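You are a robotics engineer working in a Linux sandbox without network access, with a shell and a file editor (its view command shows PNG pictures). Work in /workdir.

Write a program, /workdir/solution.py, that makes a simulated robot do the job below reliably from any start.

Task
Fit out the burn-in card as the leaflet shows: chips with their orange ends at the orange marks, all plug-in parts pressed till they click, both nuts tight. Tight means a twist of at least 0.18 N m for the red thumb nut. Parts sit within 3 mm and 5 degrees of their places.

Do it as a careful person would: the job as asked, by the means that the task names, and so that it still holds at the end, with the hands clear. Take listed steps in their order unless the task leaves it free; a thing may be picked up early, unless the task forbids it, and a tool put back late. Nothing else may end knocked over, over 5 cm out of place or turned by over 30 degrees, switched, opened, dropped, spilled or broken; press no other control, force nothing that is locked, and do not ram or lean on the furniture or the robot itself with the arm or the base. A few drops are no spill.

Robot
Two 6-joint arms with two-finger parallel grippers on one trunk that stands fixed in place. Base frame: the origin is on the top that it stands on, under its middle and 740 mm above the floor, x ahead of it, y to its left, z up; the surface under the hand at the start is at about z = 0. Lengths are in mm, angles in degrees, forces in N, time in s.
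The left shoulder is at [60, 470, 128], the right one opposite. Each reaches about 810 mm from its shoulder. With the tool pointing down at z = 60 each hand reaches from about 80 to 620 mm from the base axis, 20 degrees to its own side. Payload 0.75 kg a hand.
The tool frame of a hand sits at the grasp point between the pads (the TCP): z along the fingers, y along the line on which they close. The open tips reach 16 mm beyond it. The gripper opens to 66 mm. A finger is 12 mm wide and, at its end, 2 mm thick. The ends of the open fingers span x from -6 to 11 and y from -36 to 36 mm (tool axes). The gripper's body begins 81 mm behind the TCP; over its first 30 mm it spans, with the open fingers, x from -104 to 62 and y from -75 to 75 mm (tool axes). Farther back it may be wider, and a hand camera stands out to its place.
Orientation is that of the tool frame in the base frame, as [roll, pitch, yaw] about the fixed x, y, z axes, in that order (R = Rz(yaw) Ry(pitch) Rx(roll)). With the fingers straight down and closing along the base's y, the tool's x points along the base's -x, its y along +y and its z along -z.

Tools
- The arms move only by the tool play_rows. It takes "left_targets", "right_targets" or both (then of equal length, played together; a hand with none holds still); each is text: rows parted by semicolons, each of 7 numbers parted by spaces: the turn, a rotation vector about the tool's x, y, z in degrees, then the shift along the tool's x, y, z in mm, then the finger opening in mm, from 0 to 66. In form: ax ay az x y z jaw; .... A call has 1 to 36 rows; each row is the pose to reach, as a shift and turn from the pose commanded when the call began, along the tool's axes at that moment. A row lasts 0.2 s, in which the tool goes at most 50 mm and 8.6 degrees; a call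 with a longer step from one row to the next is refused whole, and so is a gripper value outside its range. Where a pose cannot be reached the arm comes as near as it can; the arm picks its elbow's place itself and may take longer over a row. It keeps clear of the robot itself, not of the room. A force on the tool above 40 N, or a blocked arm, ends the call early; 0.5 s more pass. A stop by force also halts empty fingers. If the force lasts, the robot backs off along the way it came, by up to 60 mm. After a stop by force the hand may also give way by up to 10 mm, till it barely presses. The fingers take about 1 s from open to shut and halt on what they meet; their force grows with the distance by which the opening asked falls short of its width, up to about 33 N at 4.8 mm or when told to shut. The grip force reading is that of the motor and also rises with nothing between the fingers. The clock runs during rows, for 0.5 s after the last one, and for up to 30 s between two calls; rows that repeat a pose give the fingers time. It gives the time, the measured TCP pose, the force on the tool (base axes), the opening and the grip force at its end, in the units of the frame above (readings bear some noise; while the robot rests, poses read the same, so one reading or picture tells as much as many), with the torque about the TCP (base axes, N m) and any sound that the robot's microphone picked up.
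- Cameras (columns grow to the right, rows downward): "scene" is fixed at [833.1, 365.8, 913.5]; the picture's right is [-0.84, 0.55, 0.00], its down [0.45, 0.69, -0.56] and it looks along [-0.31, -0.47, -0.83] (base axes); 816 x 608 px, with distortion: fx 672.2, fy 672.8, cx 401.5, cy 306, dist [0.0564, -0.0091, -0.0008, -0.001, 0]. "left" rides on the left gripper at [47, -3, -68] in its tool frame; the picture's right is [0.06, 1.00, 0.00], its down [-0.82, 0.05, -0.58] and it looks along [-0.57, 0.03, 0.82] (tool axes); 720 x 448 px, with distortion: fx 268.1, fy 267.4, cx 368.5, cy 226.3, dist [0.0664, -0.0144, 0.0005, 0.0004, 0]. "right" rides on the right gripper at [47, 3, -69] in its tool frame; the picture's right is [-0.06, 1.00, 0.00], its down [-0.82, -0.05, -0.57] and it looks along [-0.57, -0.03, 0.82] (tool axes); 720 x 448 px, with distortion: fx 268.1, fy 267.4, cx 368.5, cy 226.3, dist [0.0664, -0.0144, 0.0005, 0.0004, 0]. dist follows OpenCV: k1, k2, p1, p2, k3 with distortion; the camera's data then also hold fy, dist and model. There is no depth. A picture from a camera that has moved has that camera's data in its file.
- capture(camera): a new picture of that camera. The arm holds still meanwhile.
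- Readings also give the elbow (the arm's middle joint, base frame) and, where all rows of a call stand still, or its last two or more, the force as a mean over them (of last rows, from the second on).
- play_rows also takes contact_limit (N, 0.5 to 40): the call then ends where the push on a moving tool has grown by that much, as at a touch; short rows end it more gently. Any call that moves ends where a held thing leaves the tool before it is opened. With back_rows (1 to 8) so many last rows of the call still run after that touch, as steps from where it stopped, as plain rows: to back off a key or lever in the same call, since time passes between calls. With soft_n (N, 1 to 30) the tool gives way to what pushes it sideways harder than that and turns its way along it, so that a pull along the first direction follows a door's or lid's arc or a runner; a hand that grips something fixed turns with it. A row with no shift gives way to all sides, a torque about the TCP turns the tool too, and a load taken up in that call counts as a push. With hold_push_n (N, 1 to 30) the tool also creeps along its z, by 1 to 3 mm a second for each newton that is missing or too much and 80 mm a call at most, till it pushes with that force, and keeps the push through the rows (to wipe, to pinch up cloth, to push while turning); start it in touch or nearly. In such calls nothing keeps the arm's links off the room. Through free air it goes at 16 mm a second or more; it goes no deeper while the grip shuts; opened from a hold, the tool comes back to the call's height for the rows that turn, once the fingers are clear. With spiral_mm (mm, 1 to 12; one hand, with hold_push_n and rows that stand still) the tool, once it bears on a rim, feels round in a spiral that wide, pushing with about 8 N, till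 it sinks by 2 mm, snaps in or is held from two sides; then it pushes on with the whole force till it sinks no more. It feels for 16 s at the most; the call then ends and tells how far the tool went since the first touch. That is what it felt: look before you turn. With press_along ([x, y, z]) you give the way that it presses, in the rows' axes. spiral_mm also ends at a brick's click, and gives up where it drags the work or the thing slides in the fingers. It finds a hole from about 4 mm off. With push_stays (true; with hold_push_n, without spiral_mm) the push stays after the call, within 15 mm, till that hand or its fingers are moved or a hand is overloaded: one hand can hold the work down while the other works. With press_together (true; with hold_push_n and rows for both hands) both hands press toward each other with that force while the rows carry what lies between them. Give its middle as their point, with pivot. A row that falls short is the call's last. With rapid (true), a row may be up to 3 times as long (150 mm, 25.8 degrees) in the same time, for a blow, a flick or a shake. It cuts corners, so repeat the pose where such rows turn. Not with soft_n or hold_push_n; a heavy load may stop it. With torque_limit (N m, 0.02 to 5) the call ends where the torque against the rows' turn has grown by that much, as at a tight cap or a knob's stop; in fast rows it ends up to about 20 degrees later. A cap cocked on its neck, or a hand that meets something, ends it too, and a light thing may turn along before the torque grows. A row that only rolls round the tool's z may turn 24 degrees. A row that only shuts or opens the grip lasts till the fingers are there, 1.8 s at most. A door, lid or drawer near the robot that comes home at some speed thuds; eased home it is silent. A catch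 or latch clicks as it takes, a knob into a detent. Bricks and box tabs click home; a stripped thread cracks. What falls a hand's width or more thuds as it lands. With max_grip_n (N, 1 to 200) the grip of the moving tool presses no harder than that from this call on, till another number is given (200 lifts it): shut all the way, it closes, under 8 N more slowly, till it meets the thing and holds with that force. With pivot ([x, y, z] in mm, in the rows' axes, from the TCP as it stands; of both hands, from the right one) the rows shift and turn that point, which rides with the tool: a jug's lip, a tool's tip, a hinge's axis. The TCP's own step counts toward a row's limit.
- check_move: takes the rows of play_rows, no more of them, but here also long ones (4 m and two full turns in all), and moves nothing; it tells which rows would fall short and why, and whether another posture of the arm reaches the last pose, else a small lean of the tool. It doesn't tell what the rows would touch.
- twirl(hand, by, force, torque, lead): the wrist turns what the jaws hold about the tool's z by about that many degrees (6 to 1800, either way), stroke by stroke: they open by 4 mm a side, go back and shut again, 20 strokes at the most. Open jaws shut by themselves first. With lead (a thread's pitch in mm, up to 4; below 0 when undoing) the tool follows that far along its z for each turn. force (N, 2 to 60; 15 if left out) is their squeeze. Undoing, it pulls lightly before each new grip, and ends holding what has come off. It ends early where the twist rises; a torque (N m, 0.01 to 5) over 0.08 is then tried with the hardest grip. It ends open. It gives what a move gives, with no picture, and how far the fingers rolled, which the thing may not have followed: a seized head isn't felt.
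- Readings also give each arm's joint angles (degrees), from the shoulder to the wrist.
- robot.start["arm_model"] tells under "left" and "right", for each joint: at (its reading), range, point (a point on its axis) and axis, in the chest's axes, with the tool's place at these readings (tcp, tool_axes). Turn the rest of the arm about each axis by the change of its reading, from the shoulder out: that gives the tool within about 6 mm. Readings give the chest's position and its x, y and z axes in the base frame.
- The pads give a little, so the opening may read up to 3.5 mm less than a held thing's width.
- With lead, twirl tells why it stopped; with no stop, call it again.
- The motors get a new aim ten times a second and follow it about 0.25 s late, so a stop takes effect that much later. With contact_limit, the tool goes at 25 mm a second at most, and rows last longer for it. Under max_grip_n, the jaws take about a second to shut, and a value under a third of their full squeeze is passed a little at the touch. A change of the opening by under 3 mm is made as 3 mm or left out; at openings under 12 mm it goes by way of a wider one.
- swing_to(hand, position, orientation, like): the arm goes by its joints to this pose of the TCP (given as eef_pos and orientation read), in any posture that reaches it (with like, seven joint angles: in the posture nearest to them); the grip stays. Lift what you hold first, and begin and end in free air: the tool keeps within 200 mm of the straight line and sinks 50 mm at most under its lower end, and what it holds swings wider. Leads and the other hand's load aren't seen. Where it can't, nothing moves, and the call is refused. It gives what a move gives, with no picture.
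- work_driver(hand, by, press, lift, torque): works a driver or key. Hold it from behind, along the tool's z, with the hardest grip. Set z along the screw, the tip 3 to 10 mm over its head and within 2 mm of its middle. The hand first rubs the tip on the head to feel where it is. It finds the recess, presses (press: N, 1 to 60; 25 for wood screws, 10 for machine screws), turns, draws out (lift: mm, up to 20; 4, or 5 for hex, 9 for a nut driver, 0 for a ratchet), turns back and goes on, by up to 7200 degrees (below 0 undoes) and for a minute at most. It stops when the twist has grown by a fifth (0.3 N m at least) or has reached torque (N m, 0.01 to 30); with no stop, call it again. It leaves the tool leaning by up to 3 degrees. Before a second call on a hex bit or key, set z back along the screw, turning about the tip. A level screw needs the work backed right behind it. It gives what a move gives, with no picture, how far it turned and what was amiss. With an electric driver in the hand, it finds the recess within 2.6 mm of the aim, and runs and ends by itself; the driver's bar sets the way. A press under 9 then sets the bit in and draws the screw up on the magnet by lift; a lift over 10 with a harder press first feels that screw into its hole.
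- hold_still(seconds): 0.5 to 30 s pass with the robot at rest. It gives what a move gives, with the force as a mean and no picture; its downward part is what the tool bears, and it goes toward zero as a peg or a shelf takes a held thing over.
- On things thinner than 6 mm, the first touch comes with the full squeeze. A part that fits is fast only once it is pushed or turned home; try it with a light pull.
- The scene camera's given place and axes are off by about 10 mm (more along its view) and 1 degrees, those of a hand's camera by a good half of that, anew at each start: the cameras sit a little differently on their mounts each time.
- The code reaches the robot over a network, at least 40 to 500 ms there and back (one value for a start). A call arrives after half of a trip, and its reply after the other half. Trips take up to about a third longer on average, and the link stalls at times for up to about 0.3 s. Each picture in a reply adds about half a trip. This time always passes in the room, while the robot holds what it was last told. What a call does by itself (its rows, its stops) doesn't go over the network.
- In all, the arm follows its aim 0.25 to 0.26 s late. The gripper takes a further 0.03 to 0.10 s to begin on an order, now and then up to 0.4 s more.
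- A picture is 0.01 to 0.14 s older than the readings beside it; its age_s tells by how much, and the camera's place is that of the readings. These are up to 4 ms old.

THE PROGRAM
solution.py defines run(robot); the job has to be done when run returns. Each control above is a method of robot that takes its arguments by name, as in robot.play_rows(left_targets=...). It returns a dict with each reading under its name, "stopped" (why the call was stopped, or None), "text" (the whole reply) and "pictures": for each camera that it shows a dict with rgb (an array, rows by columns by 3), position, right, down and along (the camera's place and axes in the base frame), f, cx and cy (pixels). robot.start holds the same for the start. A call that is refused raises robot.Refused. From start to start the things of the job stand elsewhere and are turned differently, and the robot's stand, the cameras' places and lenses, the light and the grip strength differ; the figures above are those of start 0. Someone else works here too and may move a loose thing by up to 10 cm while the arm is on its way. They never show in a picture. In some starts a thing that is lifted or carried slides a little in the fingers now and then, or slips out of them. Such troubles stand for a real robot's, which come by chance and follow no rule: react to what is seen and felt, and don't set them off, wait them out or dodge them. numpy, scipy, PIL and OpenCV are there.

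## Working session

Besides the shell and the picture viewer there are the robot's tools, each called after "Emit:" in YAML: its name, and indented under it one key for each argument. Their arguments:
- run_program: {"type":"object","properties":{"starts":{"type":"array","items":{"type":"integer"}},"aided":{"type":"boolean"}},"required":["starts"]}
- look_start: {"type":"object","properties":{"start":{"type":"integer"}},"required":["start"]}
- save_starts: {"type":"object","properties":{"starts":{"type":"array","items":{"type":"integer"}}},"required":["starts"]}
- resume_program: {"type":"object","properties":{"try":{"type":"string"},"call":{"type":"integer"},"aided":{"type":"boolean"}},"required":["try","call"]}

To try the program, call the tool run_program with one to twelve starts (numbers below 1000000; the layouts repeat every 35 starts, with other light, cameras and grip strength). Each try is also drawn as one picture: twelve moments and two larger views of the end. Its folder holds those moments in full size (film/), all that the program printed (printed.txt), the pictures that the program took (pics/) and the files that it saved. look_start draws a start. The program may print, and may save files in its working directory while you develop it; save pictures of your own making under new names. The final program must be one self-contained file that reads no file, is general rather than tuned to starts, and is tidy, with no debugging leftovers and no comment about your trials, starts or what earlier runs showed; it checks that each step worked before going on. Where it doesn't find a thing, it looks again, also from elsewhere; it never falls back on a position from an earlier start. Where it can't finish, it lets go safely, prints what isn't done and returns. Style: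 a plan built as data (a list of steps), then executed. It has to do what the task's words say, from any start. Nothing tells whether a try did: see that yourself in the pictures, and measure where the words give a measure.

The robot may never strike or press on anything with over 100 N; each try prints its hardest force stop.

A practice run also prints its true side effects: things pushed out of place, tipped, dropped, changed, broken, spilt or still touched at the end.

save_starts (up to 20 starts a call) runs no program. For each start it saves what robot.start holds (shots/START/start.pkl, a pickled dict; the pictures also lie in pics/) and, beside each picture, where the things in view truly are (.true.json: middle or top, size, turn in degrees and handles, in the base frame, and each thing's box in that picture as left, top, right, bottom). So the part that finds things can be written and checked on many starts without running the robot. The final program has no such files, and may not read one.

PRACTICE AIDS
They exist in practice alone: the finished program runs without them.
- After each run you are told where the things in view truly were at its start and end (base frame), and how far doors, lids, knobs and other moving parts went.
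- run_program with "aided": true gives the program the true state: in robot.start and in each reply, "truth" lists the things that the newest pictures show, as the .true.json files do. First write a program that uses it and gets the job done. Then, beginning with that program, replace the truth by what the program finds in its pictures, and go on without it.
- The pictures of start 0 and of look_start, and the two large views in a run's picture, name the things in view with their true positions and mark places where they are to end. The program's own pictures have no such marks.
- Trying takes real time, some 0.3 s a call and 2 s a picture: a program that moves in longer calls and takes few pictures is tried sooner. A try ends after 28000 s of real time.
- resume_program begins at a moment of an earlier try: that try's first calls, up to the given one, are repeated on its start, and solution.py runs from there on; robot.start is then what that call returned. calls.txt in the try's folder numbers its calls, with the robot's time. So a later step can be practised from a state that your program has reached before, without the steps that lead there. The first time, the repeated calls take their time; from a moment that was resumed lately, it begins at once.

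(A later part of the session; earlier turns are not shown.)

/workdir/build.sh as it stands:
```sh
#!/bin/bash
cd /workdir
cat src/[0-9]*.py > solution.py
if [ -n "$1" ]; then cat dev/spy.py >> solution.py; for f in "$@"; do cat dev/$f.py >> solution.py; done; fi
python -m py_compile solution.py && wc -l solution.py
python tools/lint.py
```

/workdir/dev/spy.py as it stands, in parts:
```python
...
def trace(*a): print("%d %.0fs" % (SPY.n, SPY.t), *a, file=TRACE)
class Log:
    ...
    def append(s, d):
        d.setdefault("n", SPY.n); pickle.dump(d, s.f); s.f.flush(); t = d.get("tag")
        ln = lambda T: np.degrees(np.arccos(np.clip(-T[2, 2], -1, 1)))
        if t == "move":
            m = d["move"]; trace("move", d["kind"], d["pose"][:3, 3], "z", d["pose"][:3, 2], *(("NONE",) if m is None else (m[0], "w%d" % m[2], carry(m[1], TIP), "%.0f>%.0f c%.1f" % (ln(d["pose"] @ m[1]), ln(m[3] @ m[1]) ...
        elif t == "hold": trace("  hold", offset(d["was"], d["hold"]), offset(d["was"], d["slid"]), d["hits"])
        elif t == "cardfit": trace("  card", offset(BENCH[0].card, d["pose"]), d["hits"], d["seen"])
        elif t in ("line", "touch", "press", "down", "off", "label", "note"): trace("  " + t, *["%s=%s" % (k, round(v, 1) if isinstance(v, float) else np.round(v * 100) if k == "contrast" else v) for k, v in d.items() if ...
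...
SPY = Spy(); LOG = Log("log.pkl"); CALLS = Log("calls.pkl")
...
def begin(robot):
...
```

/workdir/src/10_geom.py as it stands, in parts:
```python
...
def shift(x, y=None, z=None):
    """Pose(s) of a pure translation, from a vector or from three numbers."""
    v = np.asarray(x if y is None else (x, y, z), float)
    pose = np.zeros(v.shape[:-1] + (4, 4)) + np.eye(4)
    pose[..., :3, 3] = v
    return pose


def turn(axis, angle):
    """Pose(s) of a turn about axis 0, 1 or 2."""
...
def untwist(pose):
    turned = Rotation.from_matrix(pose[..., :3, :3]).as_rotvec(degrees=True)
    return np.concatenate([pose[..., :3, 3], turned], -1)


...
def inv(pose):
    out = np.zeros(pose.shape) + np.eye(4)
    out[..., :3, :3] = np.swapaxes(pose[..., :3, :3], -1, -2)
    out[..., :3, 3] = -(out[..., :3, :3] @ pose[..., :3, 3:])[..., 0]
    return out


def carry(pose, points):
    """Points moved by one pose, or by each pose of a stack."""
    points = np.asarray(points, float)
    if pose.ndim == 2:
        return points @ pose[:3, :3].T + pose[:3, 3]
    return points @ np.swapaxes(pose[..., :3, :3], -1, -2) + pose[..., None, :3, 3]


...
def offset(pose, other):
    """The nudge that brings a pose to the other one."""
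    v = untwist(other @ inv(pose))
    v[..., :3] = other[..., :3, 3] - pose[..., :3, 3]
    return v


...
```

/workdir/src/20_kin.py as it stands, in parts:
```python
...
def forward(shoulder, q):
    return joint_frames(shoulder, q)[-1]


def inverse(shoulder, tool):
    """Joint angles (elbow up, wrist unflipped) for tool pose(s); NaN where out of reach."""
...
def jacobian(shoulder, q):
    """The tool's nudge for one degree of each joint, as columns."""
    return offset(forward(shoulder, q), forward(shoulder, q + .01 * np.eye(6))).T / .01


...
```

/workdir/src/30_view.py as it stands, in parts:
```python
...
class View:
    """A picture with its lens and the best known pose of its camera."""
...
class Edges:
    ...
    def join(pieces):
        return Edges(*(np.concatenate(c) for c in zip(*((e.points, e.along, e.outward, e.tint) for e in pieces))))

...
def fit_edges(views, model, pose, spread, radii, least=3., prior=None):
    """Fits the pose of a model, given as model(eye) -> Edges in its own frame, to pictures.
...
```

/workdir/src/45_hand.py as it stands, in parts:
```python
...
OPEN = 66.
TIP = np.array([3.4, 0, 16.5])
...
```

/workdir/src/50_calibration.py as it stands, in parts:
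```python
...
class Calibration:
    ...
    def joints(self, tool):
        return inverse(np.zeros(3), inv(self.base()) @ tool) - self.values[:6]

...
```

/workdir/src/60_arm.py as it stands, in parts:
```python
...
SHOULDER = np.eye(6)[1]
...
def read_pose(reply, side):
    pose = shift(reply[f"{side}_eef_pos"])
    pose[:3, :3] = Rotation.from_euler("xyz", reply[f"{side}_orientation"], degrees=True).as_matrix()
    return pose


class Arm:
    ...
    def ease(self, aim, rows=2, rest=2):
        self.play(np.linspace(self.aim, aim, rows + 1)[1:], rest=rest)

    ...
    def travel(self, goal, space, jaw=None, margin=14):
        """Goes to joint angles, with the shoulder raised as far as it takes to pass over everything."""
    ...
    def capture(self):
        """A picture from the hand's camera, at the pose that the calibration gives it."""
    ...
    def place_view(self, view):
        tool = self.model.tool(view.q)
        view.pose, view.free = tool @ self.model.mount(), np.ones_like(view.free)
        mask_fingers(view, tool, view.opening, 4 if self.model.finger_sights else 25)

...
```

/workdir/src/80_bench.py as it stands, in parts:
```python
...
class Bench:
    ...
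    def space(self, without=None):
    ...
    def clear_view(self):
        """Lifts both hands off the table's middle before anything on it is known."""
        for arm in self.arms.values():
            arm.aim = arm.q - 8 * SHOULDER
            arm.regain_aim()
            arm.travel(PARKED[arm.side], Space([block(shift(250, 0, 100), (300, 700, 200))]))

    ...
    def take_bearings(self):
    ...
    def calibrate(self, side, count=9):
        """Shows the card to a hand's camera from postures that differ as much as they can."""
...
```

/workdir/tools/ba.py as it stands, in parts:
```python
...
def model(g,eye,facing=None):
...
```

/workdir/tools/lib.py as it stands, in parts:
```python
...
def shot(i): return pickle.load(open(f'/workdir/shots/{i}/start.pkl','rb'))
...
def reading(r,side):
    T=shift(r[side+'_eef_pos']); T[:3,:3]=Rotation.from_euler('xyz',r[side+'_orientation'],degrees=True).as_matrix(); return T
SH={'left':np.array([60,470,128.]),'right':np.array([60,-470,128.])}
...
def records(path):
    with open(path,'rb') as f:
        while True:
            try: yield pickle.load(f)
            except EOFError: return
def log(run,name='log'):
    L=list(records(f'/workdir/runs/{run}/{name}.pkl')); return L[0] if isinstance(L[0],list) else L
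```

```bash
cd /workdir; python - <<'E'
import sys; sys.path.insert(0,'tools')
from lib import *
for run in ('013_start0','013_start1','013_start2','013_start6'):
  D={}
  for d in records(f'runs/{run}/log.pkl'):
    if d.get('tag')=='view':
        D.setdefault((d['side'],d['who'] in('line_up','entries')),[]).append(np.r_[untwist(inv(forward(SH[d['side']],d['q0']))@forward(SH[d['side']],d['q'])),(d['q']-d['q0'])[2]])
  for s,v in sorted(D.items()): print(run,s,len(v),np.mean(v,0),np.std(v,0))
for i in (0,1,2,6):
    s=shot(i)
    for side in('left','right'):
        m=inv(reading(s,side))@View(s['pictures'][side]).pose; print(i,side,untwist(m))
print({k:v for k,v in s['pictures']['left'].items() if k!='rgb'})
E
ls runs/013_start0/pics | head -5; cat runs/013_start0/pics/$(ls runs/013_start0/pics | grep json | sed -n 8p)
```

```text
013_start0 ('left', False) 65 [-0.5   0.38 -0.23  0.02  0.01 -0.01  0.18] [0.57 0.5  0.21 0.11 0.07 0.05 0.22]
013_start0 ('left', True) 3 [-0.95  1.01 -0.34  0.06 -0.01  0.07  0.15] [0.07 0.18 0.16 0.06 0.02 0.05 0.03]
013_start0 ('right', False) 95 [ 0.34  0.31  0.22  0.04  0.01  0.05 -0.07] [0.3  0.35 0.25 0.08 0.08 0.05 0.23]
013_start0 ('right', True) 86 [ 0.42  0.05  0.17  0.06 -0.06  0.04  0.17] [0.22 0.26 0.21 0.04 0.06 0.03 0.17]
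013_start1 ('left', False) 42 [-0.96  0.04 -0.37 -0.05  0.02 -0.03  0.34] [0.49 0.53 0.33 0.07 0.06 0.04 0.24]
013_start1 ('left', True) 31 [-1.25  0.07 -0.25 -0.06 -0.01 -0.05  0.55] [0.25 0.39 0.28 0.05 0.05 0.03 0.12]
013_start1 ('right', False) 81 [ 0.05  0.26  0.19 -0.03  0.03  0.01  0.06] [0.34 0.32 0.21 0.05 0.05 0.04 0.07]
013_start1 ('right', True) 62 [ 0.03  0.36  0.11 -0.05  0.03  0.01  0.06] [0.38 0.27 0.2  0.05 0.04 0.03 0.08]
013_start2 ('left', False) 75 [-0.29 -0.29  0.02 -0.03 -0.02 -0.02  0.08] [0.45 0.38 0.29 0.04 0.04 0.05 0.13]
013_start2 ('left', True) 132 [-0.43 -0.48 -0.04 -0.05 -0.04 -0.03  0.23] [0.65 0.26 1.69 0.13 0.11 0.05 0.09]
013_start2 ('right', False) 95 [-0.11  0.05  0.07 -0.02 -0.04 -0.01  0.06] [0.26 0.26 0.19 0.04 0.04 0.05 0.06]
013_start2 ('right', True) 79 [-0.19  0.02  0.11 -0.02 -0.05 -0.    0.08] [0.24 0.27 0.19 0.03 0.04 0.03 0.06]
013_start6 ('left', False) 43 [-1.23  0.31 -0.58 -0.04 -0.17 -0.08  0.26] [0.65 0.55 0.35 0.09 0.09 0.04 0.2 ]
013_start6 ('left', True) 69 [-1.89  0.37 -0.84 -0.08 -0.26 -0.12  0.62] [0.23 0.18 0.2  0.03 0.04 0.02 0.09]
013_start6 ('right', False) 69 [-0.1   0.3  -0.15 -0.   -0.09  0.    0.05] [0.35 0.32 0.38 0.07 0.07 0.06 0.15]
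013_start6 ('right', True) 69 [-0.06  0.33 -0.08  0.   -0.08 -0.01  0.11] [0.34 0.27 0.18 0.09 0.04 0.04 0.18]
0 left [ 47.47  -3.18 -67.55 -28.15 -26.48  83.76]
0 right [ 46.64   2.44 -68.75 -26.93 -28.47  90.32]
1 left [ 47.71  -2.51 -67.36 -28.07 -26.52  83.51]
1 right [ 47.03   2.54 -68.76 -26.89 -28.55  90.06]
2 left [ 47.2   -2.49 -67.95 -28.04 -26.48  83.64]
2 right [ 47.19   2.72 -68.63 -26.82 -28.53  90.22]
6 left [ 47.57  -2.61 -67.33 -27.98 -26.33  83.68]
6 right [ 47.11   2.44 -68.54 -26.82 -28.42  90.24]
{'position': array([297.2,  70.3, 285.5]), 'right': array([-0.05,  1.  ,  0.01]), 'down': array([0.82, 0.04, 0.57]), 'along': array([ 0.56,  0.04, -0.82]), 'f': 268.1, 'cx': 368.5, 'cy': 226.3, 'fy': 267.4, 'dist': array([ 0.07, -0.01,  0.  ,  0.  ,  0.  ]), 'model': 'radial', 'age_s': 0.016}
000_left.json
000_left.png
000_right.json
000_right.png
000_scene.json
{"position": [326.8, -67.4, 305.9], "right": [-0.654, -0.732, -0.1911], "down": [-0.7187, 0.68, -0.1448], "along": [0.2359, 0.0427, -0.9709], "f": 268.1, "cx": 368.5, "cy": 226.3, "fy": 267.4, "dist": [0.0664, -0.0144, 0.0005, 0.0004, 0], "model": "radial", "age_s": 0.041}
```

```bash
cd /workdir; cat > dev/e4.py <<'E'
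def run(robot):
    bench = begin(robot); bench.clear_view(); bench.take_bearings(); arm = bench.arms["right"]; bench.calibrate("right", 5)
    tool = bench.card @ shift(8, 100, 90) @ turn(2, 50) @ turn(1, 172)
    arm.travel(arm.model.joints(tool) - np.array([2, 4, 4, 2, 2, 2]), bench.space(), OPEN); trace(arm.q)
    f = lambda v: " ".join("%5.2f" % x for x in v)
    def reading(r, tag): 
        coarse = np.delete(r["right_joint angles"], 2) * arm.signs
        trace("%-6s" % tag, "joints", f(coarse - arm.aim), "| pose", f(inverse(arm.shoulder, read_pose(r, "right")) - arm.aim))
    def picture():
        r = SPY.capture(camera="right"); v = View(r["pictures"]["right"]); q = inverse(arm.shoulder, v.pose @ inv(arm.model.given_mount))
        v.q, v.opening = q, arm.width; arm.place_view(v)
        fit = fit_edges([v], card_edges, bench.card, [3, 3, 3, 1, 1, 1], (9, 7, 5, 3, 2, 2))
        trace("%-6s" % "pic", "card  ", f(offset(bench.card, fit.pose)), "| pose", f(q - arm.aim), "right_eef_pos" in r, fit.hits)
    for k in range(12):
        d = np.ones(6) * .6 if k < 6 else SHOULDER * .3
        arm.ease(arm.aim + d * (1, 1, 1, 1, -1, 1), 2, 1); reading(SPY.last, "MOVE"); picture()
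        reading(SPY.hold_still(seconds=1.), "still"); picture()
        if k % 2: arm.ease(arm.aim, 1, 0); reading(SPY.last, "null")
E
rm -f resume.txt; ./build.sh e4
```

```text
2340 solution.py
undefined {} attrs {'ravel': 664}
unused []
```

Emit:
run_program:
  starts: [0]
  aided: true

```text
start 0: the program ran to its end; ended at 98 s after 71 calls; force stops 0; side effects: none; picture: runs/020_start0/film.png
truly, at the start (base frame, mm): burn-in card middle [475.0, -170.0, 46.0], turned 90.0 degrees; heat sink middle [517.0, -514.0, 22.0], turned -102.0 degrees; heat sink middle [612.0, -567.0, 22.0], turned -171.0 degrees; heat sink middle [643.0, -434.0, 25.0], turned 76.0 degrees; heat sink middle [496.0, -366.0, 22.0], turned -97.0 degrees; clamp bar middle [380.0, 140.0, 21.0], turned 90.0 degrees; chip carrier middle [430.0, -514.0, 16.0], turned 126.0 degrees; chip carrier middle [608.0, -504.0, 16.0], turned 175.0 degrees; chip carrier middle [558.0, -456.0, 16.0], turned -65.0 degrees; chip carrier middle [590.0, -375.0, 16.0], turned -26.0 degrees; yellow load module middle [410.0, -445.0, 22.0], turned 90.0 degrees; red load module middle [376.0, -506.0, 17.0], turned -20.0 degrees; white load module middle [288.0, -483.0, 9.0], turned -158.0 degrees; blue load module middle [290.0, -403.0, 9.0], turned 105.0 degrees; orange fuse holder middle [451.0, 219.0, 15.0], turned 166.0 degrees; orange fuse holder middle [435.0, 119.0, 15.0], turned -63.0 degrees
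truly, at the end (base frame, mm): burn-in card middle [475.0, -170.0, 46.0], turned 90.0 degrees; heat sink middle [517.0, -514.0, 22.0], turned -102.0 degrees; heat sink middle [612.0, -567.0, 22.0], turned -171.0 degrees; heat sink middle [643.0, -434.0, 25.0], turned 76.0 degrees; heat sink middle [496.0, -366.0, 22.0], turned -97.0 degrees; clamp bar middle [380.0, 140.0, 21.0], turned 90.0 degrees; chip carrier middle [430.0, -514.0, 16.0], turned 126.0 degrees; chip carrier middle [608.0, -504.0, 16.0], turned 175.0 degrees; chip carrier middle [558.0, -456.0, 16.0], turned -65.0 degrees; chip carrier middle [590.0, -375.0, 16.0], turned -26.0 degrees; yellow load module middle [410.0, -445.0, 22.0], turned 90.0 degrees; red load module middle [376.0, -506.0, 17.0], turned -20.0 degrees; white load module middle [288.0, -483.0, 9.0], turned -158.0 degrees; blue load module middle [290.0, -403.0, 9.0], turned 105.0 degrees; orange fuse holder middle [451.0, 219.0, 15.0], turned 166.0 degrees; orange fuse holder middle [435.0, 119.0, 15.0], turned -63.0 degrees
```

```bash
cd /workdir; cut -d' ' -f3- runs/020_start0/trace.txt
```

```text
[ 40.9  41.   43.3  -0.5  78.4 -10.7]
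MOVE   joints -0.21  0.33  0.86 -0.13  0.13 -0.04 | pose -0.19  0.27  1.01 -0.07  0.08  0.01
pic    card    0.00  0.44  0.77  0.26  0.33 -0.06 | pose -0.14  0.19  1.15 -0.20 -0.10  0.13 False 39
still  joints -0.21  0.33  0.86 -0.13  0.13 -0.04 | pose -0.18  0.34  0.91 -0.07  0.11  0.02
pic    card   -0.59  0.48  2.02 -0.07  0.64 -0.26 | pose -0.13  0.24  1.09 -0.19 -0.12  0.13 False 40
MOVE   joints -0.11  0.43  0.76 -0.23 -0.07 -0.14 | pose -0.15  0.30  0.87 -0.14 -0.20 -0.19
pic    card   -0.36  0.09  0.69  0.32  0.49 -0.08 | pose -0.12  0.16  1.25 -0.26 -0.46 -0.02 False 41
still  joints -0.11  0.43  0.66 -0.23  0.03 -0.14 | pose -0.13  0.43  0.69 -0.16 -0.05 -0.18
pic    card   -1.01  0.14  2.00 -0.17  0.71 -0.37 | pose -0.11  0.20  1.21 -0.26 -0.44 -0.01 False 44
null   joints -0.11  0.43  0.66 -0.23  0.03 -0.14 | pose -0.13  0.43  0.72 -0.16 -0.07 -0.18
MOVE   joints -0.11  0.53  0.36 -0.43  0.03  0.16 | pose -0.09  0.57  0.24 -0.41  0.16  0.13
pic    card   -0.60  0.22  0.68  0.25  0.47 -0.12 | pose -0.06  0.27  0.94 -0.49 -0.37  0.26 False 43
still  joints -0.11  0.53  0.36 -0.43  0.03  0.16 | pose -0.07  0.54  0.40 -0.41  0.03  0.15
pic    card   -0.71  0.24  1.11  0.05  0.52 -0.21 | pose -0.06  0.33  0.90 -0.48 -0.34  0.26 False 43
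MOVE   joints -0.21  0.73 -0.04  0.07  0.33 -0.24 | pose -0.18  0.77 -0.00  0.10  0.27 -0.28
pic    card   -0.59  0.02  1.37  0.18  0.57 -0.02 | pose -0.16  0.54  0.44 -0.03 -0.00 -0.12 False 45
still  joints -0.11  0.83  0.06  0.07  0.33 -0.24 | pose -0.16  0.88 -0.12  0.08  0.38 -0.25
pic    card   -0.81  0.12  1.59  0.06  0.59 -0.13 | pose -0.15  0.57  0.49 -0.03 -0.04 -0.11 False 46
null   joints -0.11  0.83  0.06  0.07  0.23 -0.24 | pose -0.16  0.88 -0.08  0.08  0.34 -0.26
MOVE   joints -0.11  0.93 -0.44 -0.33  0.73 -0.14 | pose -0.12  0.92 -0.42 -0.31  0.67 -0.12
pic    card   -1.03  0.40  1.99 -0.28  0.47 -0.35 | pose -0.13  0.68  0.08 -0.34  0.31 -0.04 False 44
still  joints -0.11  0.93 -0.44 -0.33  0.73 -0.14 | pose -0.11  0.94 -0.40 -0.31  0.63 -0.11
pic    card   -1.02  0.34  2.02 -0.27  0.54 -0.31 | pose -0.13  0.71  0.07 -0.33  0.30 -0.04 False 45
MOVE   joints -0.11  0.83  0.06 -0.23  0.23 -0.04 | pose -0.12  0.77  0.06 -0.28  0.22  0.04
pic    card   -0.57  0.51  1.19  0.16  0.49  0.04 | pose -0.10  0.66  0.35 -0.34 -0.05  0.10 False 48
still  joints -0.11  0.83 -0.04 -0.23  0.33 -0.04 | pose -0.11  0.75  0.14 -0.28  0.16  0.04
pic    card   -0.77  0.53  1.37  0.04  0.48 -0.08 | pose -0.10  0.69  0.34 -0.33 -0.03  0.09 False 50
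null   joints -0.11  0.83 -0.04 -0.23  0.33 -0.04 | pose -0.11  0.86 -0.05 -0.29  0.33  0.05
MOVE   joints -0.11  0.63  0.26 -0.23  0.03 -0.04 | pose -0.10  0.64  0.13 -0.29  0.07  0.05
pic    card   -0.69  0.25  1.15  0.15  0.36  0.01 | pose -0.10  0.35  0.73 -0.32 -0.36  0.11 False 49
still  joints -0.11  0.63  0.36 -0.23  0.03 -0.04 | pose -0.14  0.54  0.47 -0.17 -0.15 -0.04
pic    card   -0.39  0.22  1.23  0.19  0.31  0.05 | pose -0.10  0.45  0.63 -0.32 -0.26  0.08 False 49
MOVE   joints -0.11  0.73  0.56 -0.23  0.23 -0.04 | pose -0.12  0.62  0.65 -0.17  0.09 -0.02
pic    card   -0.63  0.13  1.35  0.19  0.39  0.02 | pose -0.10  0.45  0.98 -0.31 -0.15  0.09 False 48
still  joints -0.11  0.73  0.46 -0.23  0.23 -0.04 | pose -0.11  0.69  0.49 -0.17  0.19 -0.01
pic    card   -0.72  0.21  1.52  0.16  0.42  0.01 | pose -0.09  0.50  0.87 -0.32 -0.12  0.09 False 49
null   joints -0.11  0.73  0.46 -0.23  0.23 -0.04 | pose -0.11  0.73  0.40 -0.17  0.23 -0.01
MOVE   joints -0.11  0.43  0.36 -0.23  0.13 -0.04 | pose -0.09  0.43  0.47 -0.27  0.06  0.03
pic    card   -0.64  0.13  1.53  0.12  0.43  0.04 | pose -0.08  0.24  0.82 -0.31 -0.20  0.10 False 48
still  joints -0.11  0.53  0.46 -0.23  0.13 -0.04 | pose -0.11  0.53  0.35 -0.17  0.18 -0.01
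pic    card   -0.70  0.39  1.20  0.17  0.39  0.01 | pose -0.06  0.35  0.75 -0.30 -0.17  0.15 False 48
MOVE   joints -0.11  0.53  0.46 -0.13 -0.07 -0.04 | pose -0.06  0.54  0.35 -0.19 -0.02  0.04
pic    card   -0.80  0.57  1.53  0.11  0.55  0.03 | pose -0.03  0.52  0.71 -0.27 -0.21  0.15 False 47
still  joints -0.11  0.73  0.36 -0.13  0.13 -0.04 | pose -0.08  0.67  0.40 -0.12  0.10 -0.01
pic    card   -0.77  0.53  1.50  0.10  0.51  0.05 | pose -0.02  0.56  0.66 -0.26 -0.18  0.15 False 46
null   joints -0.11  0.73  0.36 -0.13  0.13 -0.04 | pose -0.08  0.67  0.40 -0.12  0.10 -0.01
MOVE   joints -0.11  0.53  0.36 -0.13  0.13 -0.04 | pose -0.08  0.43  0.45 -0.12  0.00 -0.01
pic    card   -1.07  0.47  1.67  0.15  0.58  0.05 | pose -0.01  0.27  0.75 -0.25 -0.23  0.17 False 47
still  joints -0.11  0.53  0.36 -0.13  0.13 -0.04 | pose -0.08  0.54  0.31 -0.13  0.12 -0.00
pic    card   -0.98  0.43  1.59  0.16  0.55  0.04 | pose -0.02  0.32  0.75 -0.25 -0.25  0.16 False 47
MOVE   joints -0.01  0.43  0.76 -0.03 -0.37 -0.04 | pose -0.04  0.33  0.91 -0.06 -0.46  0.08
pic    card   -0.83  0.35  1.72  0.11  0.51  0.04 | pose -0.04  0.23  1.07 -0.13 -0.62  0.13 False 46
still  joints -0.11  0.43  0.86 -0.03 -0.37 -0.04 | pose -0.08  0.47  0.74 -0.07 -0.33  0.05
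pic    card   -0.92  0.25  1.16  0.14  0.50  0.06 | pose -0.03  0.23  1.28 -0.14 -0.76  0.16 False 43
null   joints -0.11  0.43  0.86 -0.03 -0.37 -0.04 | pose -0.07  0.45  0.83 -0.07 -0.40  0.05
```

```bash
cd /workdir; python - <<'E'
import sys; sys.path.insert(0,'tools')
from lib import *
M={'left':[],'right':[]}
for i in range(35):
    s=shot(i); out=[]
    for side in('left','right'):
        sh=np.add(s["chest position"], s["arm_model"][side]["point"][1]); signs=np.array([-1, 1, 1, -1, 1, -1] if side == "left" else [1] * 6)
        c=np.delete(s[f"{side}_joint angles"],2)*signs
        out+=[sh,offset(forward(sh,c),reading(s,side))[:3]]
        M[side].append(untwist(inv(reading(s,side))@View(s['pictures'][side]).pose))
    if i<12: print(i,*out,s['chest position'])
for k,v in M.items(): print(k,np.mean(v,0),np.std(v,0))
print(s['arm_model']['left'])
E
```

```text
0 [ 60.  470.  127.9] [0.35 0.03 0.05] [  60.  -470.   127.9] [ 0.27 -0.03 -0.21] [0.0, -0.0, 127.9]
1 [ 60.1 470.2 128. ] [ 0.17 -0.07  0.46] [  60.1 -469.8  128. ] [-0.23 -0.22  0.36] [0.1, 0.2, 128.0]
2 [ 59.8 470.1 128.1] [ 0.41  0.1  -0.21] [  59.8 -469.9  128.1] [ 0.15 -0.32  0.16] [-0.2, 0.1, 128.1]
3 [ 59.8 469.9 127.9] [ 0.15 -0.06 -0.29] [  59.8 -470.1  127.9] [ 0.04 -0.16 -0.24] [-0.2, -0.1, 127.9]
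4 [ 60.1 470.  128. ] [ 0.55 -0.    0.13] [  60.1 -470.   128. ] [ 0.13 -0.19  0.19] [0.1, -0.0, 128.0]
5 [ 60.  470.1 128. ] [-0.04 -0.63  0.37] [  60.  -469.9  128. ] [ 0.1  -0.11  0.05] [-0.0, 0.1, 128.0]
6 [ 60.  470.1 128.1] [0.25 0.12 0.2 ] [  60.  -469.9  128.1] [-0.25 -0.08  0.07] [-0.0, 0.1, 128.1]
7 [ 60.  470.2 127.9] [-0.11 -0.19  0.68] [  60.  -469.8  127.9] [-0.51 -0.14 -0.  ] [-0.0, 0.2, 127.9]
8 [ 60.  469.9 127.9] [-0.34 -0.47 -0.06] [  60.  -470.1  127.9] [0.09 0.27 0.45] [-0.0, -0.1, 127.9]
9 [ 60.  469.8 128.1] [ 0.21  0.14 -0.51] [  60.  -470.2  128.1] [-0.28  0.37  0.08] [-0.0, -0.2, 128.1]
10 [ 60.1 470.1 128.1] [ 0.56 -0.03  0.38] [  60.1 -469.9  128.1] [-0.19  0.16  0.07] [0.1, 0.1, 128.1]
11 [ 60.1 470.  128. ] [ 0.22 -0.31  0.39] [  60.1 -470.   128. ] [-0.09 -0.01  0.3 ] [0.1, 0.0, 128.0]
left [ 47.04  -2.82 -67.58 -28.09 -26.44  83.64] [0.46 0.45 0.22 0.06 0.06 0.06]
right [ 47.     2.84 -68.55 -26.88 -28.53  90.22] [0.27 0.31 0.14 0.05 0.06 0.06]
{'at': [54.87, 31.91, 0.0, 45.44, 0.08, 103.7, 54.48], 'range': [[-175.0, 175.0], [-104.0, 70.0], [0.0, 0.0], [2.0, 178.0], [-175.0, 175.0], [-105.0, 126.0], [-175.0, 175.0]], 'point': [[60.0, 470.0, -48.0], [60.0, 470.0, 0.0], [60.0, 470.0, 0.0], [180.4, 299.0, 223.2], [292.7, 139.4, 267.0], [348.8, 59.6, 288.9], [347.6, 61.0, 184.2]], 'axis': [[0.0, 0.0, -1.0], [0.8178, 0.5755, 0.0], [0.0, 0.0, 0.0], [0.8178, 0.5755, 0.0], [-0.5615, 0.798, -0.2189], [0.818, 0.5752, -0.0014], [0.0117, -0.0142, 0.9998]], 'slides': [False, False, False, False, False, False, False], 'tcp': [346.5, 62.4, 89.2], 'tool_axes': [[-0.9999, 0.0062, 0.011], [0.0064, 0.9999, 0.0141], [-0.0109, 0.0142, -0.9998]]}
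```

```bash
cd /workdir; python - <<'E'
import sys; sys.path.insert(0,'tools')
from lib import *
k=0
for d in records(f'runs/013_start6/log.pkl'):
    if d.get('tag')=='view' and d['side']=='left':
        k+=1
        if k<14 or k%5==0: print(d['n'],'%-10s'%d['who'][:10],np.round(d['q']),int(d['opening']),untwist(inv(forward(SH[d['side']],d['q0']))@forward(SH[d['side']],d['q'])),d['q']-d['q0'])
E
```

```text
7 calibrate  [-40.  27.  57. -28.  76. -63.] 66 [-0.75  1.15 -0.78 -0.07 -0.11 -0.12] [ 0.11 -0.21  0.32  0.08 -0.03  0.  ]
9 calibrate  [ -54.   40.   25.   -3.   86. -154.] 66 [-1.62  0.55 -0.88 -0.18 -0.33 -0.06] [ 0.04 -0.35  0.54 -0.03  0.19 -0.02]
11 calibrate  [ -54.    8.   91.   -0.   35. -165.] 30 [-1.73  0.47 -1.03 -0.02 -0.26 -0.07] [-0.02 -0.26  0.34  0.11  0.18 -0.17]
13 calibrate  [ -24.   63.   22.  -64.   88. -121.] 66 [-1.95  0.07 -0.84 -0.16 -0.28 -0.17] [ 0.12 -0.13  0.38  0.14  0.27  0.1 ]
16 calibrate  [-52.   8.  91.   3.  35. 150.] 66 [-2.17 -0.62 -0.93  0.05 -0.26 -0.09] [-0.03 -0.29  0.45 -0.1   0.09 -0.04]
18 calibrate  [-61.  41.  25.  15.  88. 131.] 30 [-1.55 -0.99 -0.71  0.21 -0.35 -0.05] [-0.03 -0.35  0.58 -0.11  0.18 -0.13]
20 calibrate  [-32.  47.  38. -38.  77. 143.] 66 [-1.27 -1.38 -0.53  0.17 -0.27 -0.11] [ 0.06 -0.35  0.66 -0.09  0.11  0.14]
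22 calibrate  [-33.   7. 105. -66.  41. -48.] 66 [-1.36  0.96 -1.06 -0.02 -0.18 -0.15] [ 0.15 -0.17  0.31  0.07 -0.03 -0.04]
24 calibrate  [-64.  18.  72.  18.  67.  -3.] 30 [ 0.54 -0.95 -0.47  0.1   0.01  0.05] [-0.08 -0.13  0.19 -0.07 -0.03 -0.01]
55 look_at    [ -0.  46.  35. -37. 102. -87.] 66 [-1.66  0.58 -0.7  -0.04 -0.17 -0.14] [ 0.14 -0.1   0.2   0.19  0.04  0.07]
57 look_at    [-12.   7.  92. -20.  83. -29.] 66 [-0.4   0.73 -0.18 -0.08 -0.06 -0.07] [ 0.07 -0.01  0.01  0.11  0.01 -0.01]
59 look_at    [-53.  38.  46.  10. 105. -64.] 66 [-0.5   0.19 -0.2  -0.02 -0.08 -0.08] [ 0.02  0.02 -0.08  0.09  0.04 -0.03]
61 look_at    [ -25.   48.   26.  -16.   93. -139.] 66 [-1.24 -0.26 -0.65  0.   -0.19 -0.11] [ 0.08 -0.18  0.27  0.11  0.08 -0.01]
444 look_at    [-37.  36.  60. -19.  93. -58.] 66 [-0.48  0.66 -0.16 -0.06 -0.1  -0.1 ] [ 0.04 -0.08  0.12  0.12 -0.03 -0.04]
486 line_up    [ -49.   47.   50.  -41.   51. -124.] 19 [-1.72  0.7  -0.84 -0.1  -0.23 -0.13] [ 0.05 -0.35  0.67 -0.03 -0.    0.09]
528 line_up    [ -49.   47.   50.  -41.   51. -125.] 19 [-2.14  0.31 -0.83 -0.06 -0.3  -0.14] [ 0.08 -0.33  0.66  0.05  0.01  0.06]
557 line_up    [ -49.   47.   51.  -41.   50. -124.] 19 [-2.04  0.38 -1.13 -0.11 -0.28 -0.12] [ 0.1  -0.35  0.67  0.    0.07  0.1 ]
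596 line_up    [ -49.   47.   51.  -40.   50. -125.] 19 [-1.83  0.36 -0.73 -0.05 -0.24 -0.15] [ 0.06 -0.3   0.61  0.03 -0.02  0.03]
639 line_up    [ -49.   47.   50.  -40.   51. -125.] 19 [-1.84  0.39 -0.67 -0.08 -0.23 -0.11] [ 0.07 -0.28  0.59 -0.01  0.01  0.1 ]
691 entries    [ -49.   47.   51.  -40.   51. -125.] 19 [-1.99  0.42 -0.76 -0.06 -0.25 -0.1 ] [ 0.07 -0.33  0.67  0.01 -0.03  0.11]
735 entries    [ -49.   48.   50.  -42.   51. -124.] 19 [-1.78  0.41 -0.84 -0.06 -0.27 -0.07] [ 0.06 -0.31  0.59  0.07  0.02  0.07]
764 pick       [-25.   4. 133. -73.  40. -67.] 65 [-2.12  0.47 -0.61 -0.08 -0.22 -0.07] [ 0.2  -0.05  0.23  0.27  0.07 -0.04]
789 look_at    [-23.  16.  92. -23.  74. -79.] 65 [-1.52  0.63 -0.51 -0.09 -0.14 -0.09] [ 0.16 -0.05  0.05  0.17  0.12  0.01]
826 entries    [ -49.   48.   50.  -39.   51. -126.] 19 [-1.94  0.68 -0.76 -0.12 -0.29 -0.08] [ 0.05 -0.32  0.64  0.02  0.05  0.1 ]
864 entries    [ -49.   47.   49.  -38.   52. -127.] 19 [-1.88  0.45 -0.99 -0.05 -0.24 -0.12] [ 0.07 -0.39  0.74  0.01 -0.05  0.1 ]
897 line_up    [ -49.   48.   49.  -39.   52. -127.] 19 [-1.99  0.33 -0.99 -0.08 -0.27 -0.11] [ 0.09 -0.35  0.67  0.01  0.03  0.1 ]
936 entries    [ -49.   48.   51.  -40.   50. -124.] 19 [-2.02  0.48 -0.62 -0.09 -0.25 -0.13] [ 0.07 -0.29  0.64 -0.02 -0.01  0.09]
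980 entries    [ -49.   48.   51.  -40.   50. -125.] 19 [-2.01  0.38 -0.83 -0.08 -0.24 -0.15] [ 0.08 -0.33  0.68 -0.02 -0.02  0.09]
1018 entries    [ -49.   47.   50.  -39.   51. -126.] 19 [-1.93  0.39 -0.92 -0.06 -0.26 -0.09] [ 0.07 -0.35  0.68  0.03 -0.01  0.11]
1051 put_aside  [ -49.   46.   43.  -37.   58. -129.] 19 [-1.54  0.36 -1.08 -0.05 -0.24 -0.08] [ 0.07 -0.37  0.66  0.04  0.01  0.09]
1085 look_at    [-56.  30.  78. -10.  55. -42.] 65 [ 0.2   0.42 -0.36 -0.   -0.03 -0.03] [ 0.01 -0.13  0.18  0.02 -0.07 -0.03]
1237 entries    [ -48.   43.   48.  -14.   78. -138.] 28 [-1.52  0.47 -0.41 -0.06 -0.24 -0.07] [ 0.03 -0.24  0.39  0.11  0.07 -0.03]
1307 stand_over [ -51.   45.   35.   -5.   89. -160.] 65 [-1.39  0.37 -0.27 -0.08 -0.25 -0.02] [ 0.01 -0.24  0.42  0.01  0.08  0.01]
```

```bash
cd /workdir; cat > tools/gain.py <<'E'
from lib import *
C=[d for d in log('019_start0','calls') if 1335<d['n']<1512 and d['extra'].startswith(('ease<run','run<','ease<press'))]
rows=[]
for d in C:
    J=jacobian(SH['right'],d['q'])  # mm/deg, deg/deg at TCP
    tau=-(np.degrees(J[:3].T@d['force'])/1000+J[3:].T@np.array(d['torque']))
    lag=d['aims'][-1]-d['q']; rows.append(np.r_[lag,tau])
    if len(sys.argv)>1 and int(sys.argv[1])<=d['n']<=int(sys.argv[2]): print(d['n'],d['extra'][:10],'lag',lag,'tau',tau,'F',d['force'],'tip',np.round(carry(d['tool'],TIP),1))
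R=np.array(rows)
for j in range(6):
    p=np.polyfit(R[:,j],R[:,6+j],1); print(j,'K',np.degrees(p[0]).round(1),'zero lag',(-p[1]/p[0]).round(2),'res',np.std(R[:,6+j]-np.polyval(p,R[:,j])).round(2),'range',R[:,j].min().round(1),R[:,j].max().round(1))
E
python tools/gain.py 1433 1470
```

```text
1434 ease<press lag [0.74 0.56 0.58 0.79 0.11 0.55] tau [ 1.45  4.96  1.83  0.78 -0.33  0.17] F [ 1.3 -5.4 10.5] tip [289.6 -20.5   3.7]
1435 run<<modul lag [0.76 0.53 0.65 0.67 0.01 0.58] tau [ 1.33  5.38  2.43  0.91 -0.06  0.2 ] F [ 1.7 -4.3 11. ] tip [289.6 -20.5   3.7]
1436 ease<press lag [0.92 1.09 1.08 1.72 0.26 0.29] tau [0.9  9.82 7.91 1.84 1.41 0.14] F [ 5.2  5.9 18.8] tip [289.6 -20.6   3.6]
1437 run<<modul lag [0.97 1.1  1.08 1.56 0.29 0.35] tau [0.87 9.75 7.97 1.89 1.45 0.15] F [ 5.3  6.3 18.6] tip [289.6 -20.5   3.6]
1438 ease<press lag [1.24 1.72 1.49 2.21 0.64 0.04] tau [ 2.1  11.52  9.45  2.47  1.73  0.16] F [ 8.3  6.5 21.7] tip [289.6 -20.7   3.6]
1439 run<<modul lag [1.29 1.74 1.5  2.04 0.67 0.11] tau [ 1.92 11.63  9.41  2.37  1.81  0.15] F [ 7.8  6.1 21.8] tip [289.6 -20.6   3.6]
1440 ease<press lag [1.61 2.36 1.96 2.4  1.01 0.38] tau [ 2.18 13.3  10.26  2.61  1.93  0.18] F [ 8.  5. 25.] tip [289.8 -20.8   3.7]
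1441 run<<modul lag [1.65 2.36 1.99 2.23 1.   0.36] tau [ 2.44 13.27 10.45  2.64  2.2   0.15] F [ 8.8  5.2 24.4] tip [289.7 -20.8   3.7]
1442 ease<press lag [ 1.5   1.77  1.6   1.03  0.73 -0.15] tau [ 0.87 12.58 11.01  1.84  2.59 -0.16] F [ 7.  10.4 23.1] tip [289.8 -20.8   3.9]
1443 run<<modul lag [ 1.5   1.79  1.57  1.04  0.77 -0.06] tau [ 1.2  12.69 10.89  1.97  2.41 -0.14] F [ 7.3  9.6 23.5] tip [289.8 -20.8   3.8]
1444 ease<press lag [ 1.14  1.18  1.1   0.78  0.41 -0.11] tau [ 1.41  8.57  6.57  1.33  1.28 -0.16] F [ 4.7  3.1 15.9] tip [289.7 -20.7   4. ]
1445 run<<modul lag [ 1.12  1.15  1.14  0.81  0.34 -0.06] tau [ 1.44  8.41  6.66  1.36  1.32 -0.14] F [ 5.1  3.8 15.6] tip [289.7 -20.7   3.9]
1446 ease<press lag [1.28 1.71 1.55 2.01 0.58 0.08] tau [ 1.51 11.4   8.05  2.06  1.18  0.16] F [ 5.   2.3 22.1] tip [289.7 -20.8   3.9]
1447 run<<modul lag [1.3  1.73 1.52 1.98 0.63 0.03] tau [ 1.63 11.49  7.95  2.11  1.17  0.18] F [ 5.   1.5 22.2] tip [289.7 -20.7   3.9]
1448 ease<run<< lag [2.8  1.73 1.51 1.99 0.65 0.01] tau [ 4.05 12.41 10.11  2.66  1.69 -0.1 ] F [11.8  5.5 23.3] tip [289.7 -20.7   3.9]
1449 ease<run<< lag [1.3  1.73 1.51 1.99 0.65 0.01] tau [ 2.1  11.47  9.38  2.37  1.87  0.12] F [ 8.2  6.1 21.3] tip [289.7 -20.7   3.9]
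1450 ease<run<< lag [-0.1   1.74  1.54  1.67  0.68  0.05] tau [ 0.24 12.02  9.82  1.97  2.07  0.16] F [ 4.9  8.  22.7] tip [289.8 -20.8   3.8]
1451 ease<run<< lag [ 1.4   1.76  1.53  1.65  0.69 -0.1 ] tau [ 1.51 10.64  9.1   2.2   2.02  0.16] F [ 7.5  7.2 19.5] tip [289.8 -20.8   3.9]
1452 ease<run<< lag [2.15 1.94 1.59 2.19 1.05 0.28] tau [ 2.6  12.06  9.96  2.52  2.12  0.18] F [ 9.5  6.2 22.3] tip [289.8 -21.    3.7]
1453 ease<run<< lag [ 1.62  1.86  1.45  1.    0.91 -0.2 ] tau [ 1.84 12.57 10.57  2.03  2.35 -0.15] F [ 8.1  8.  23.1] tip [289.7 -20.9   3.8]
1454 ease<run<< lag [ 0.78  1.65  1.32  0.69  0.52 -0.53] tau [ 0.58 11.19  8.81  1.29  1.73 -0.16] F [ 4.4  6.3 21.4] tip [289.5 -20.7   3.8]
1455 ease<run<< lag [1.3  1.78 1.4  1.97 0.77 0.2 ] tau [ 1.78 11.47  7.67  2.08  0.97  0.16] F [ 4.8  0.6 22.4] tip [289.5 -20.8   3.8]
1456 ease<run<< lag [ 1.32  1.77  1.49  1.74  2.07 -0.07] tau [ 0.99 10.86 11.58  2.18  3.82 -0.05] F [10.1 14.6 17.4] tip [289.3 -21.1   3.8]
1457 ease<run<< lag [ 1.29  1.74  1.49  1.79  0.45 -0.23] tau [ 1.34 11.51  8.29  2.04  1.3   0.12] F [ 4.9  3.  22.2] tip [289.1 -21.5   3.6]
1458 ease<run<< lag [ 1.43  1.91  1.2   1.54 -0.53  0.02] tau [ 1.48 14.75  9.33  2.12  0.5   0.08] F [ 3.5  0.8 30.6] tip [289.1 -21.5   3.5]
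1459 ease<run<< lag [ 1.43  1.97  1.08  1.64  1.13 -0.05] tau [ 1.98 11.75  8.5   1.83  1.4  -0.08] F [ 5.9  2.6 22.5] tip [289.1 -21.5   3.6]
1460 ease<run<< lag [ 1.41  1.95  1.61  1.66  1.07 -0.17] tau [ 2.01 13.03 10.49  2.12  2.18 -0.12] F [ 7.9  6.5 24.2] tip [289.1 -21.5   3.6]
1461 ease<run<< lag [ 1.41  1.97  1.09  1.67  1.08 -0.19] tau [ 1.21 12.09 10.18  1.84  2.21 -0.12] F [ 6.8  8.3 22.5] tip [289.1 -21.6   3.6]
1462 ease<run<< lag [1.39 1.75 1.03 1.46 0.47 0.1 ] tau [ 1.44 10.79  7.56  1.9   1.02  0.09] F [ 4.5  2.1 21.1] tip [289.1 -21.5   3.5]
1463 ease<run<< lag [1.42 1.81 1.42 1.44 0.63 0.12] tau [ 1.9  11.77  8.4   1.78  1.39 -0.09] F [ 5.6  2.3 22.5] tip [289.1 -21.5   3.5]
1464 ease<run<< lag [1.4  2.51 1.4  1.45 0.64 0.1 ] tau [ 2.08 14.98 10.06  2.12  1.19 -0.1 ] F [ 5.4  1.6 29.7] tip [289.  -21.5   3.4]
1465 ease<run<< lag [1.39 1.83 1.37 1.57 0.67 0.01] tau [ 2.51 12.14  8.73  2.02  1.38 -0.1 ] F [ 6.9  2.2 23.2] tip [289.1 -21.5   3.6]
1466 ease<run<< lag [1.45 1.1  1.48 1.28 0.57 0.27] tau [2.26 8.67 7.21 2.03 1.54 0.11] F [ 7.7  4.2 15.7] tip [289.1 -21.6   3.5]
1467 ease<run<< lag [1.48 1.84 1.4  1.25 0.7  0.31] tau [ 1.58 11.13  7.99  1.72  1.49 -0.  ] F [ 5.1  2.2 21. ] tip [289.1 -21.5   3.5]
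0 K 73.4 zero lag 0.06 res 0.35 range -1.9 2.8
1 K 243.4 zero lag -1.02 res 1.0 range 0.3 2.5
2 K 269.5 zero lag -0.43 res 1.27 range 0.4 2.0
3 K 70.3 zero lag 0.05 res 0.28 range -2.0 2.4
4 K 102.7 zero lag -0.25 res 0.72 range -1.2 2.3
5 K 11.4 zero lag -0.02 res 0.08 range -2.2 0.6
```

```bash
cd /workdir; python tools/gain.py 1336 1422 | grep -v "^[0-9]* run" | awk '{print}' | cut -c1-175 | sed -n '1,7p;16,23p;28,34p;43,52p'; python - <<'E'
import sys; sys.path.insert(0,'tools')
from lib import *
C={d['n']:d for d in log('019_start0','calls')}
for n in (1434,1436,1438,1440,1442,1444,1446,1452,1453,1454,1455): print(n,C[n]['q']-C[1433]['q'])
E
```

```text
1336 ease<press lag [ 0.45  0.28  0.37  0.06 -0.4  -0.14] tau [ 0.29  5.61  2.52 -0.04 -0.38 -0.01] F [-0.6 -2.4 11.6] tip [279.4 -22.8   1.3]
1338 ease<press lag [ 0.46  0.95  0.46  0.07 -0.14 -0.14] tau [-0.    9.39  6.1  -0.14  0.42 -0.04] F [ 1.9  3.9 18.8] tip [279.4 -22.8   1.3]
1340 ease<press lag [ 0.46  1.46  0.82  0.07 -0.15 -0.15] tau [ 0.5  10.96  6.45  0.19  0.06 -0.  ] F [ 1.9  1.5 22.3] tip [279.4 -22.7   1.1]
1342 ease<press lag [ 0.46  2.07  1.04  0.07 -0.04 -0.16] tau [ 0.53 13.73  8.46  0.25  0.38  0.03] F [ 2.9  3.2 27.6] tip [279.3 -22.7   1.1]
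1344 ease<press lag [ 0.47  1.47  0.83  0.06 -0.16 -0.14] tau [ 0.31 11.7   6.96  0.09  0.14 -0.01] F [ 1.7  2.  23.7] tip [279.4 -22.7   1.1]
1346 ease<press lag [ 0.47  0.96  0.46  0.06 -0.14 -0.13] tau [ 0.77  7.65  2.6   0.2  -1.05 -0.05] F [-1.8 -6.7 16.3] tip [279.4 -22.8   1.2]
1348 ease<press lag [ 0.47  1.48  0.79  0.06 -0.13 -0.13] tau [ 0.7  11.14  6.23  0.25 -0.09  0.01] F [ 1.6  0.  22.7] tip [279.4 -22.8   1.1]
1358 ease<run<< lag [0.34 1.41 0.93 0.28 1.28 0.45] tau [0.43 9.71 7.32 0.3  1.72 0.08] F [ 4.1  5.8 17.3] tip [279.3 -22.4   1.3]
1359 ease<run<< lag [ 0.34  1.41  0.93  0.28 -0.22  0.45] tau [ 0.23 11.56  6.85  0.17  0.16  0.07] F [ 1.6  1.8 23.3] tip [279.3 -22.4   1.3]
1360 ease<run<< lag [ 0.35  1.64  0.53  0.28 -1.23  0.45] tau [ 0.11 14.58  7.1  -0.05 -1.23 -0.02] F [-0.9 -2.2 31.4] tip [279.3 -22.4   1.2]
1361 ease<run<< lag [0.35 1.71 0.42 0.28 0.4  0.46] tau [ 0.22 10.62  5.11  0.21 -0.52  0.06] F [-0.9 -3.  21.9] tip [279.3 -22.4   1.3]
1362 ease<run<< lag [0.35 1.7  0.94 0.28 0.39 0.46] tau [ 0.69 11.29  5.88  0.39 -0.13  0.09] F [ 0.6 -2.3 22.7] tip [279.3 -22.4   1.3]
1363 ease<run<< lag [0.35 1.58 0.65 0.28 0.1  0.45] tau [ 0.5   9.23  3.06  0.28 -1.44  0.06] F [-2.7 -7.8 20. ] tip [279.3 -22.4   1.3]
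1364 ease<run<< lag [ 0.34  1.36  0.53  0.28 -0.35  0.45] tau [ 0.11  8.82  1.87  0.07 -2.11  0.05] F [ -5.2 -10.9  19.8] tip [279.3 -22.4   1.3]
1365 ease<run<< lag [ 0.34  1.36  1.04  0.28 -0.36  0.45] tau [ 0.17 11.9   7.32  0.18  0.39  0.08] F [ 2.   2.8 23.7] tip [279.3 -22.4   1.3]
1384 ease<press lag [ 0.47  0.39  0.49 -0.03  0.52  0.29] tau [0.69 7.21 6.31 0.06 1.85 0.01] F [ 4.2  4.5 14.2] tip [280.2 -21.4   4. ]
1386 ease<press lag [ 0.43  0.94  0.88  0.4   1.21 -0.53] tau [ 0.48  6.5   4.65  0.06  1.59 -0.05] F [ 1.2  0.3 12.2] tip [280.3 -21.5   4. ]
1388 ease<press lag [ 0.43  1.46  1.32  0.49  1.87 -0.4 ] tau [ 0.12  9.14  7.32  0.09  2.62 -0.01] F [ 2.   3.4 16.7] tip [280.3 -21.4   4. ]
1390 ease<press lag [ 0.45  1.94  1.9   0.54  2.24 -0.13] tau [ 0.3  11.33 10.32  0.25  3.92  0.06] F [ 4.8  7.9 19.8] tip [280.3 -21.5   4. ]
1392 ease<press lag [ 0.42  1.38  1.58  0.48  1.38 -0.31] tau [ 0.71  9.15  8.43  0.2   3.25 -0.01] F [ 4.8  6.2 15.8] tip [280.2 -21.5   4. ]
1394 ease<press lag [ 0.42  0.84  1.17  0.35  0.69 -0.26] tau [ 0.42  8.01  8.15  0.07  2.79 -0.07] F [ 5.3  8.8 14.6] tip [280.2 -21.5   4. ]
1396 ease<press lag [ 0.52  1.38  1.57 -0.02  1.39  0.22] tau [ 0.82 10.4   9.97  0.14  3.4  -0.07] F [ 6.4  9.1 19.1] tip [280.1 -21.5   4. ]
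1406 ease<run<< lag [0.6  1.43 1.63 0.04 2.28 0.25] tau [0.35 9.3  9.84 0.15 4.06 0.01] F [ 6.2 10.4 15. ] tip [280.2 -23.3   3.8]
1407 ease<run<< lag [0.55 1.42 1.68 0.24 0.63 0.03] tau [ 0.56 11.52  9.15  0.15  2.95 -0.03] F [ 3.4  4.2 21.9] tip [280.1 -23.4   3.8]
1408 ease<run<< lag [ 0.64  1.52  1.39 -0.14 -0.36  0.44] tau [ 0.29 12.83  8.21  0.16  1.71  0.02] F [ 0.5 -0.3 27.3] tip [280.1 -23.5   3.8]
1409 ease<run<< lag [0.59 1.53 1.39 0.1  1.12 0.18] tau [ 0.48 10.15  8.27  0.13  2.72 -0.02] F [ 3.3  4.3 19.2] tip [280.1 -23.5   3.9]
1410 ease<run<< lag [0.58 1.56 1.82 0.14 1.26 0.15] tau [ 0.75 11.6  10.57  0.19  3.51 -0.04] F [ 6.   8.5 21.7] tip [280.1 -23.4   3.9]
1411 ease<run<< lag [0.55 1.53 1.39 0.27 1.12 0.08] tau [ 0.8  10.8   8.96  0.14  2.91 -0.09] F [ 4.2  5.  20.5] tip [280.  -23.5   3.9]
1412 ease<run<< lag [ 0.64  1.53  0.9  -0.16  1.11  0.46] tau [0.67 9.94 5.44 0.32 1.28 0.12] F [-0.5 -4.3 20.5] tip [280.1 -23.5   3.9]
1413 ease<run<< lag [ 0.64  1.5   1.47 -0.15  0.98  0.45] tau [ 0.95 10.84  8.99  0.17  2.94 -0.08] F [ 4.5  4.8 20.5] tip [280.1 -23.5   3.8]
1414 ease<run<< lag [ 0.64  2.19  1.47 -0.15  0.99  0.45] tau [ 0.52 13.02  8.25  0.08  2.17 -0.07] F [ 0.3 -1.5 26.4] tip [280.1 -23.5   3.7]
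1415 ease<run<< lag [ 0.61  1.5   1.48 -0.01  0.97  0.39] tau [ 0.58 10.85  8.67  0.08  2.78 -0.08] F [ 3.3  4.1 20.7] tip [280.1 -23.5   3.8]
1434 [-0.27 -0.04 -0.11  0.91 -0.08 -0.66]
1436 [-0.44 -0.03 -0.23  1.56 -0.03 -0.4 ]
1438 [-0.76 -0.11 -0.26  2.58 -0.19 -0.14]
1440 [-1.11 -0.21 -0.34  3.74 -0.3  -0.48]
1442 [-1.01 -0.17 -0.36  3.39 -0.17  0.03]
1444 [-0.66 -0.13 -0.26  2.25 -0.09 -0.01]
1446 [-0.79 -0.13 -0.33  2.72 -0.08 -0.2 ]
1452 [-1.67 -0.35 -0.37  5.54 -0.55 -0.41]
1453 [-1.13 -0.28 -0.22  3.73 -0.41  0.08]
1454 [-0.29 -0.07 -0.1   1.04 -0.02  0.4 ]
1455 [-0.81 -0.2  -0.18  2.76 -0.27 -0.32]
```

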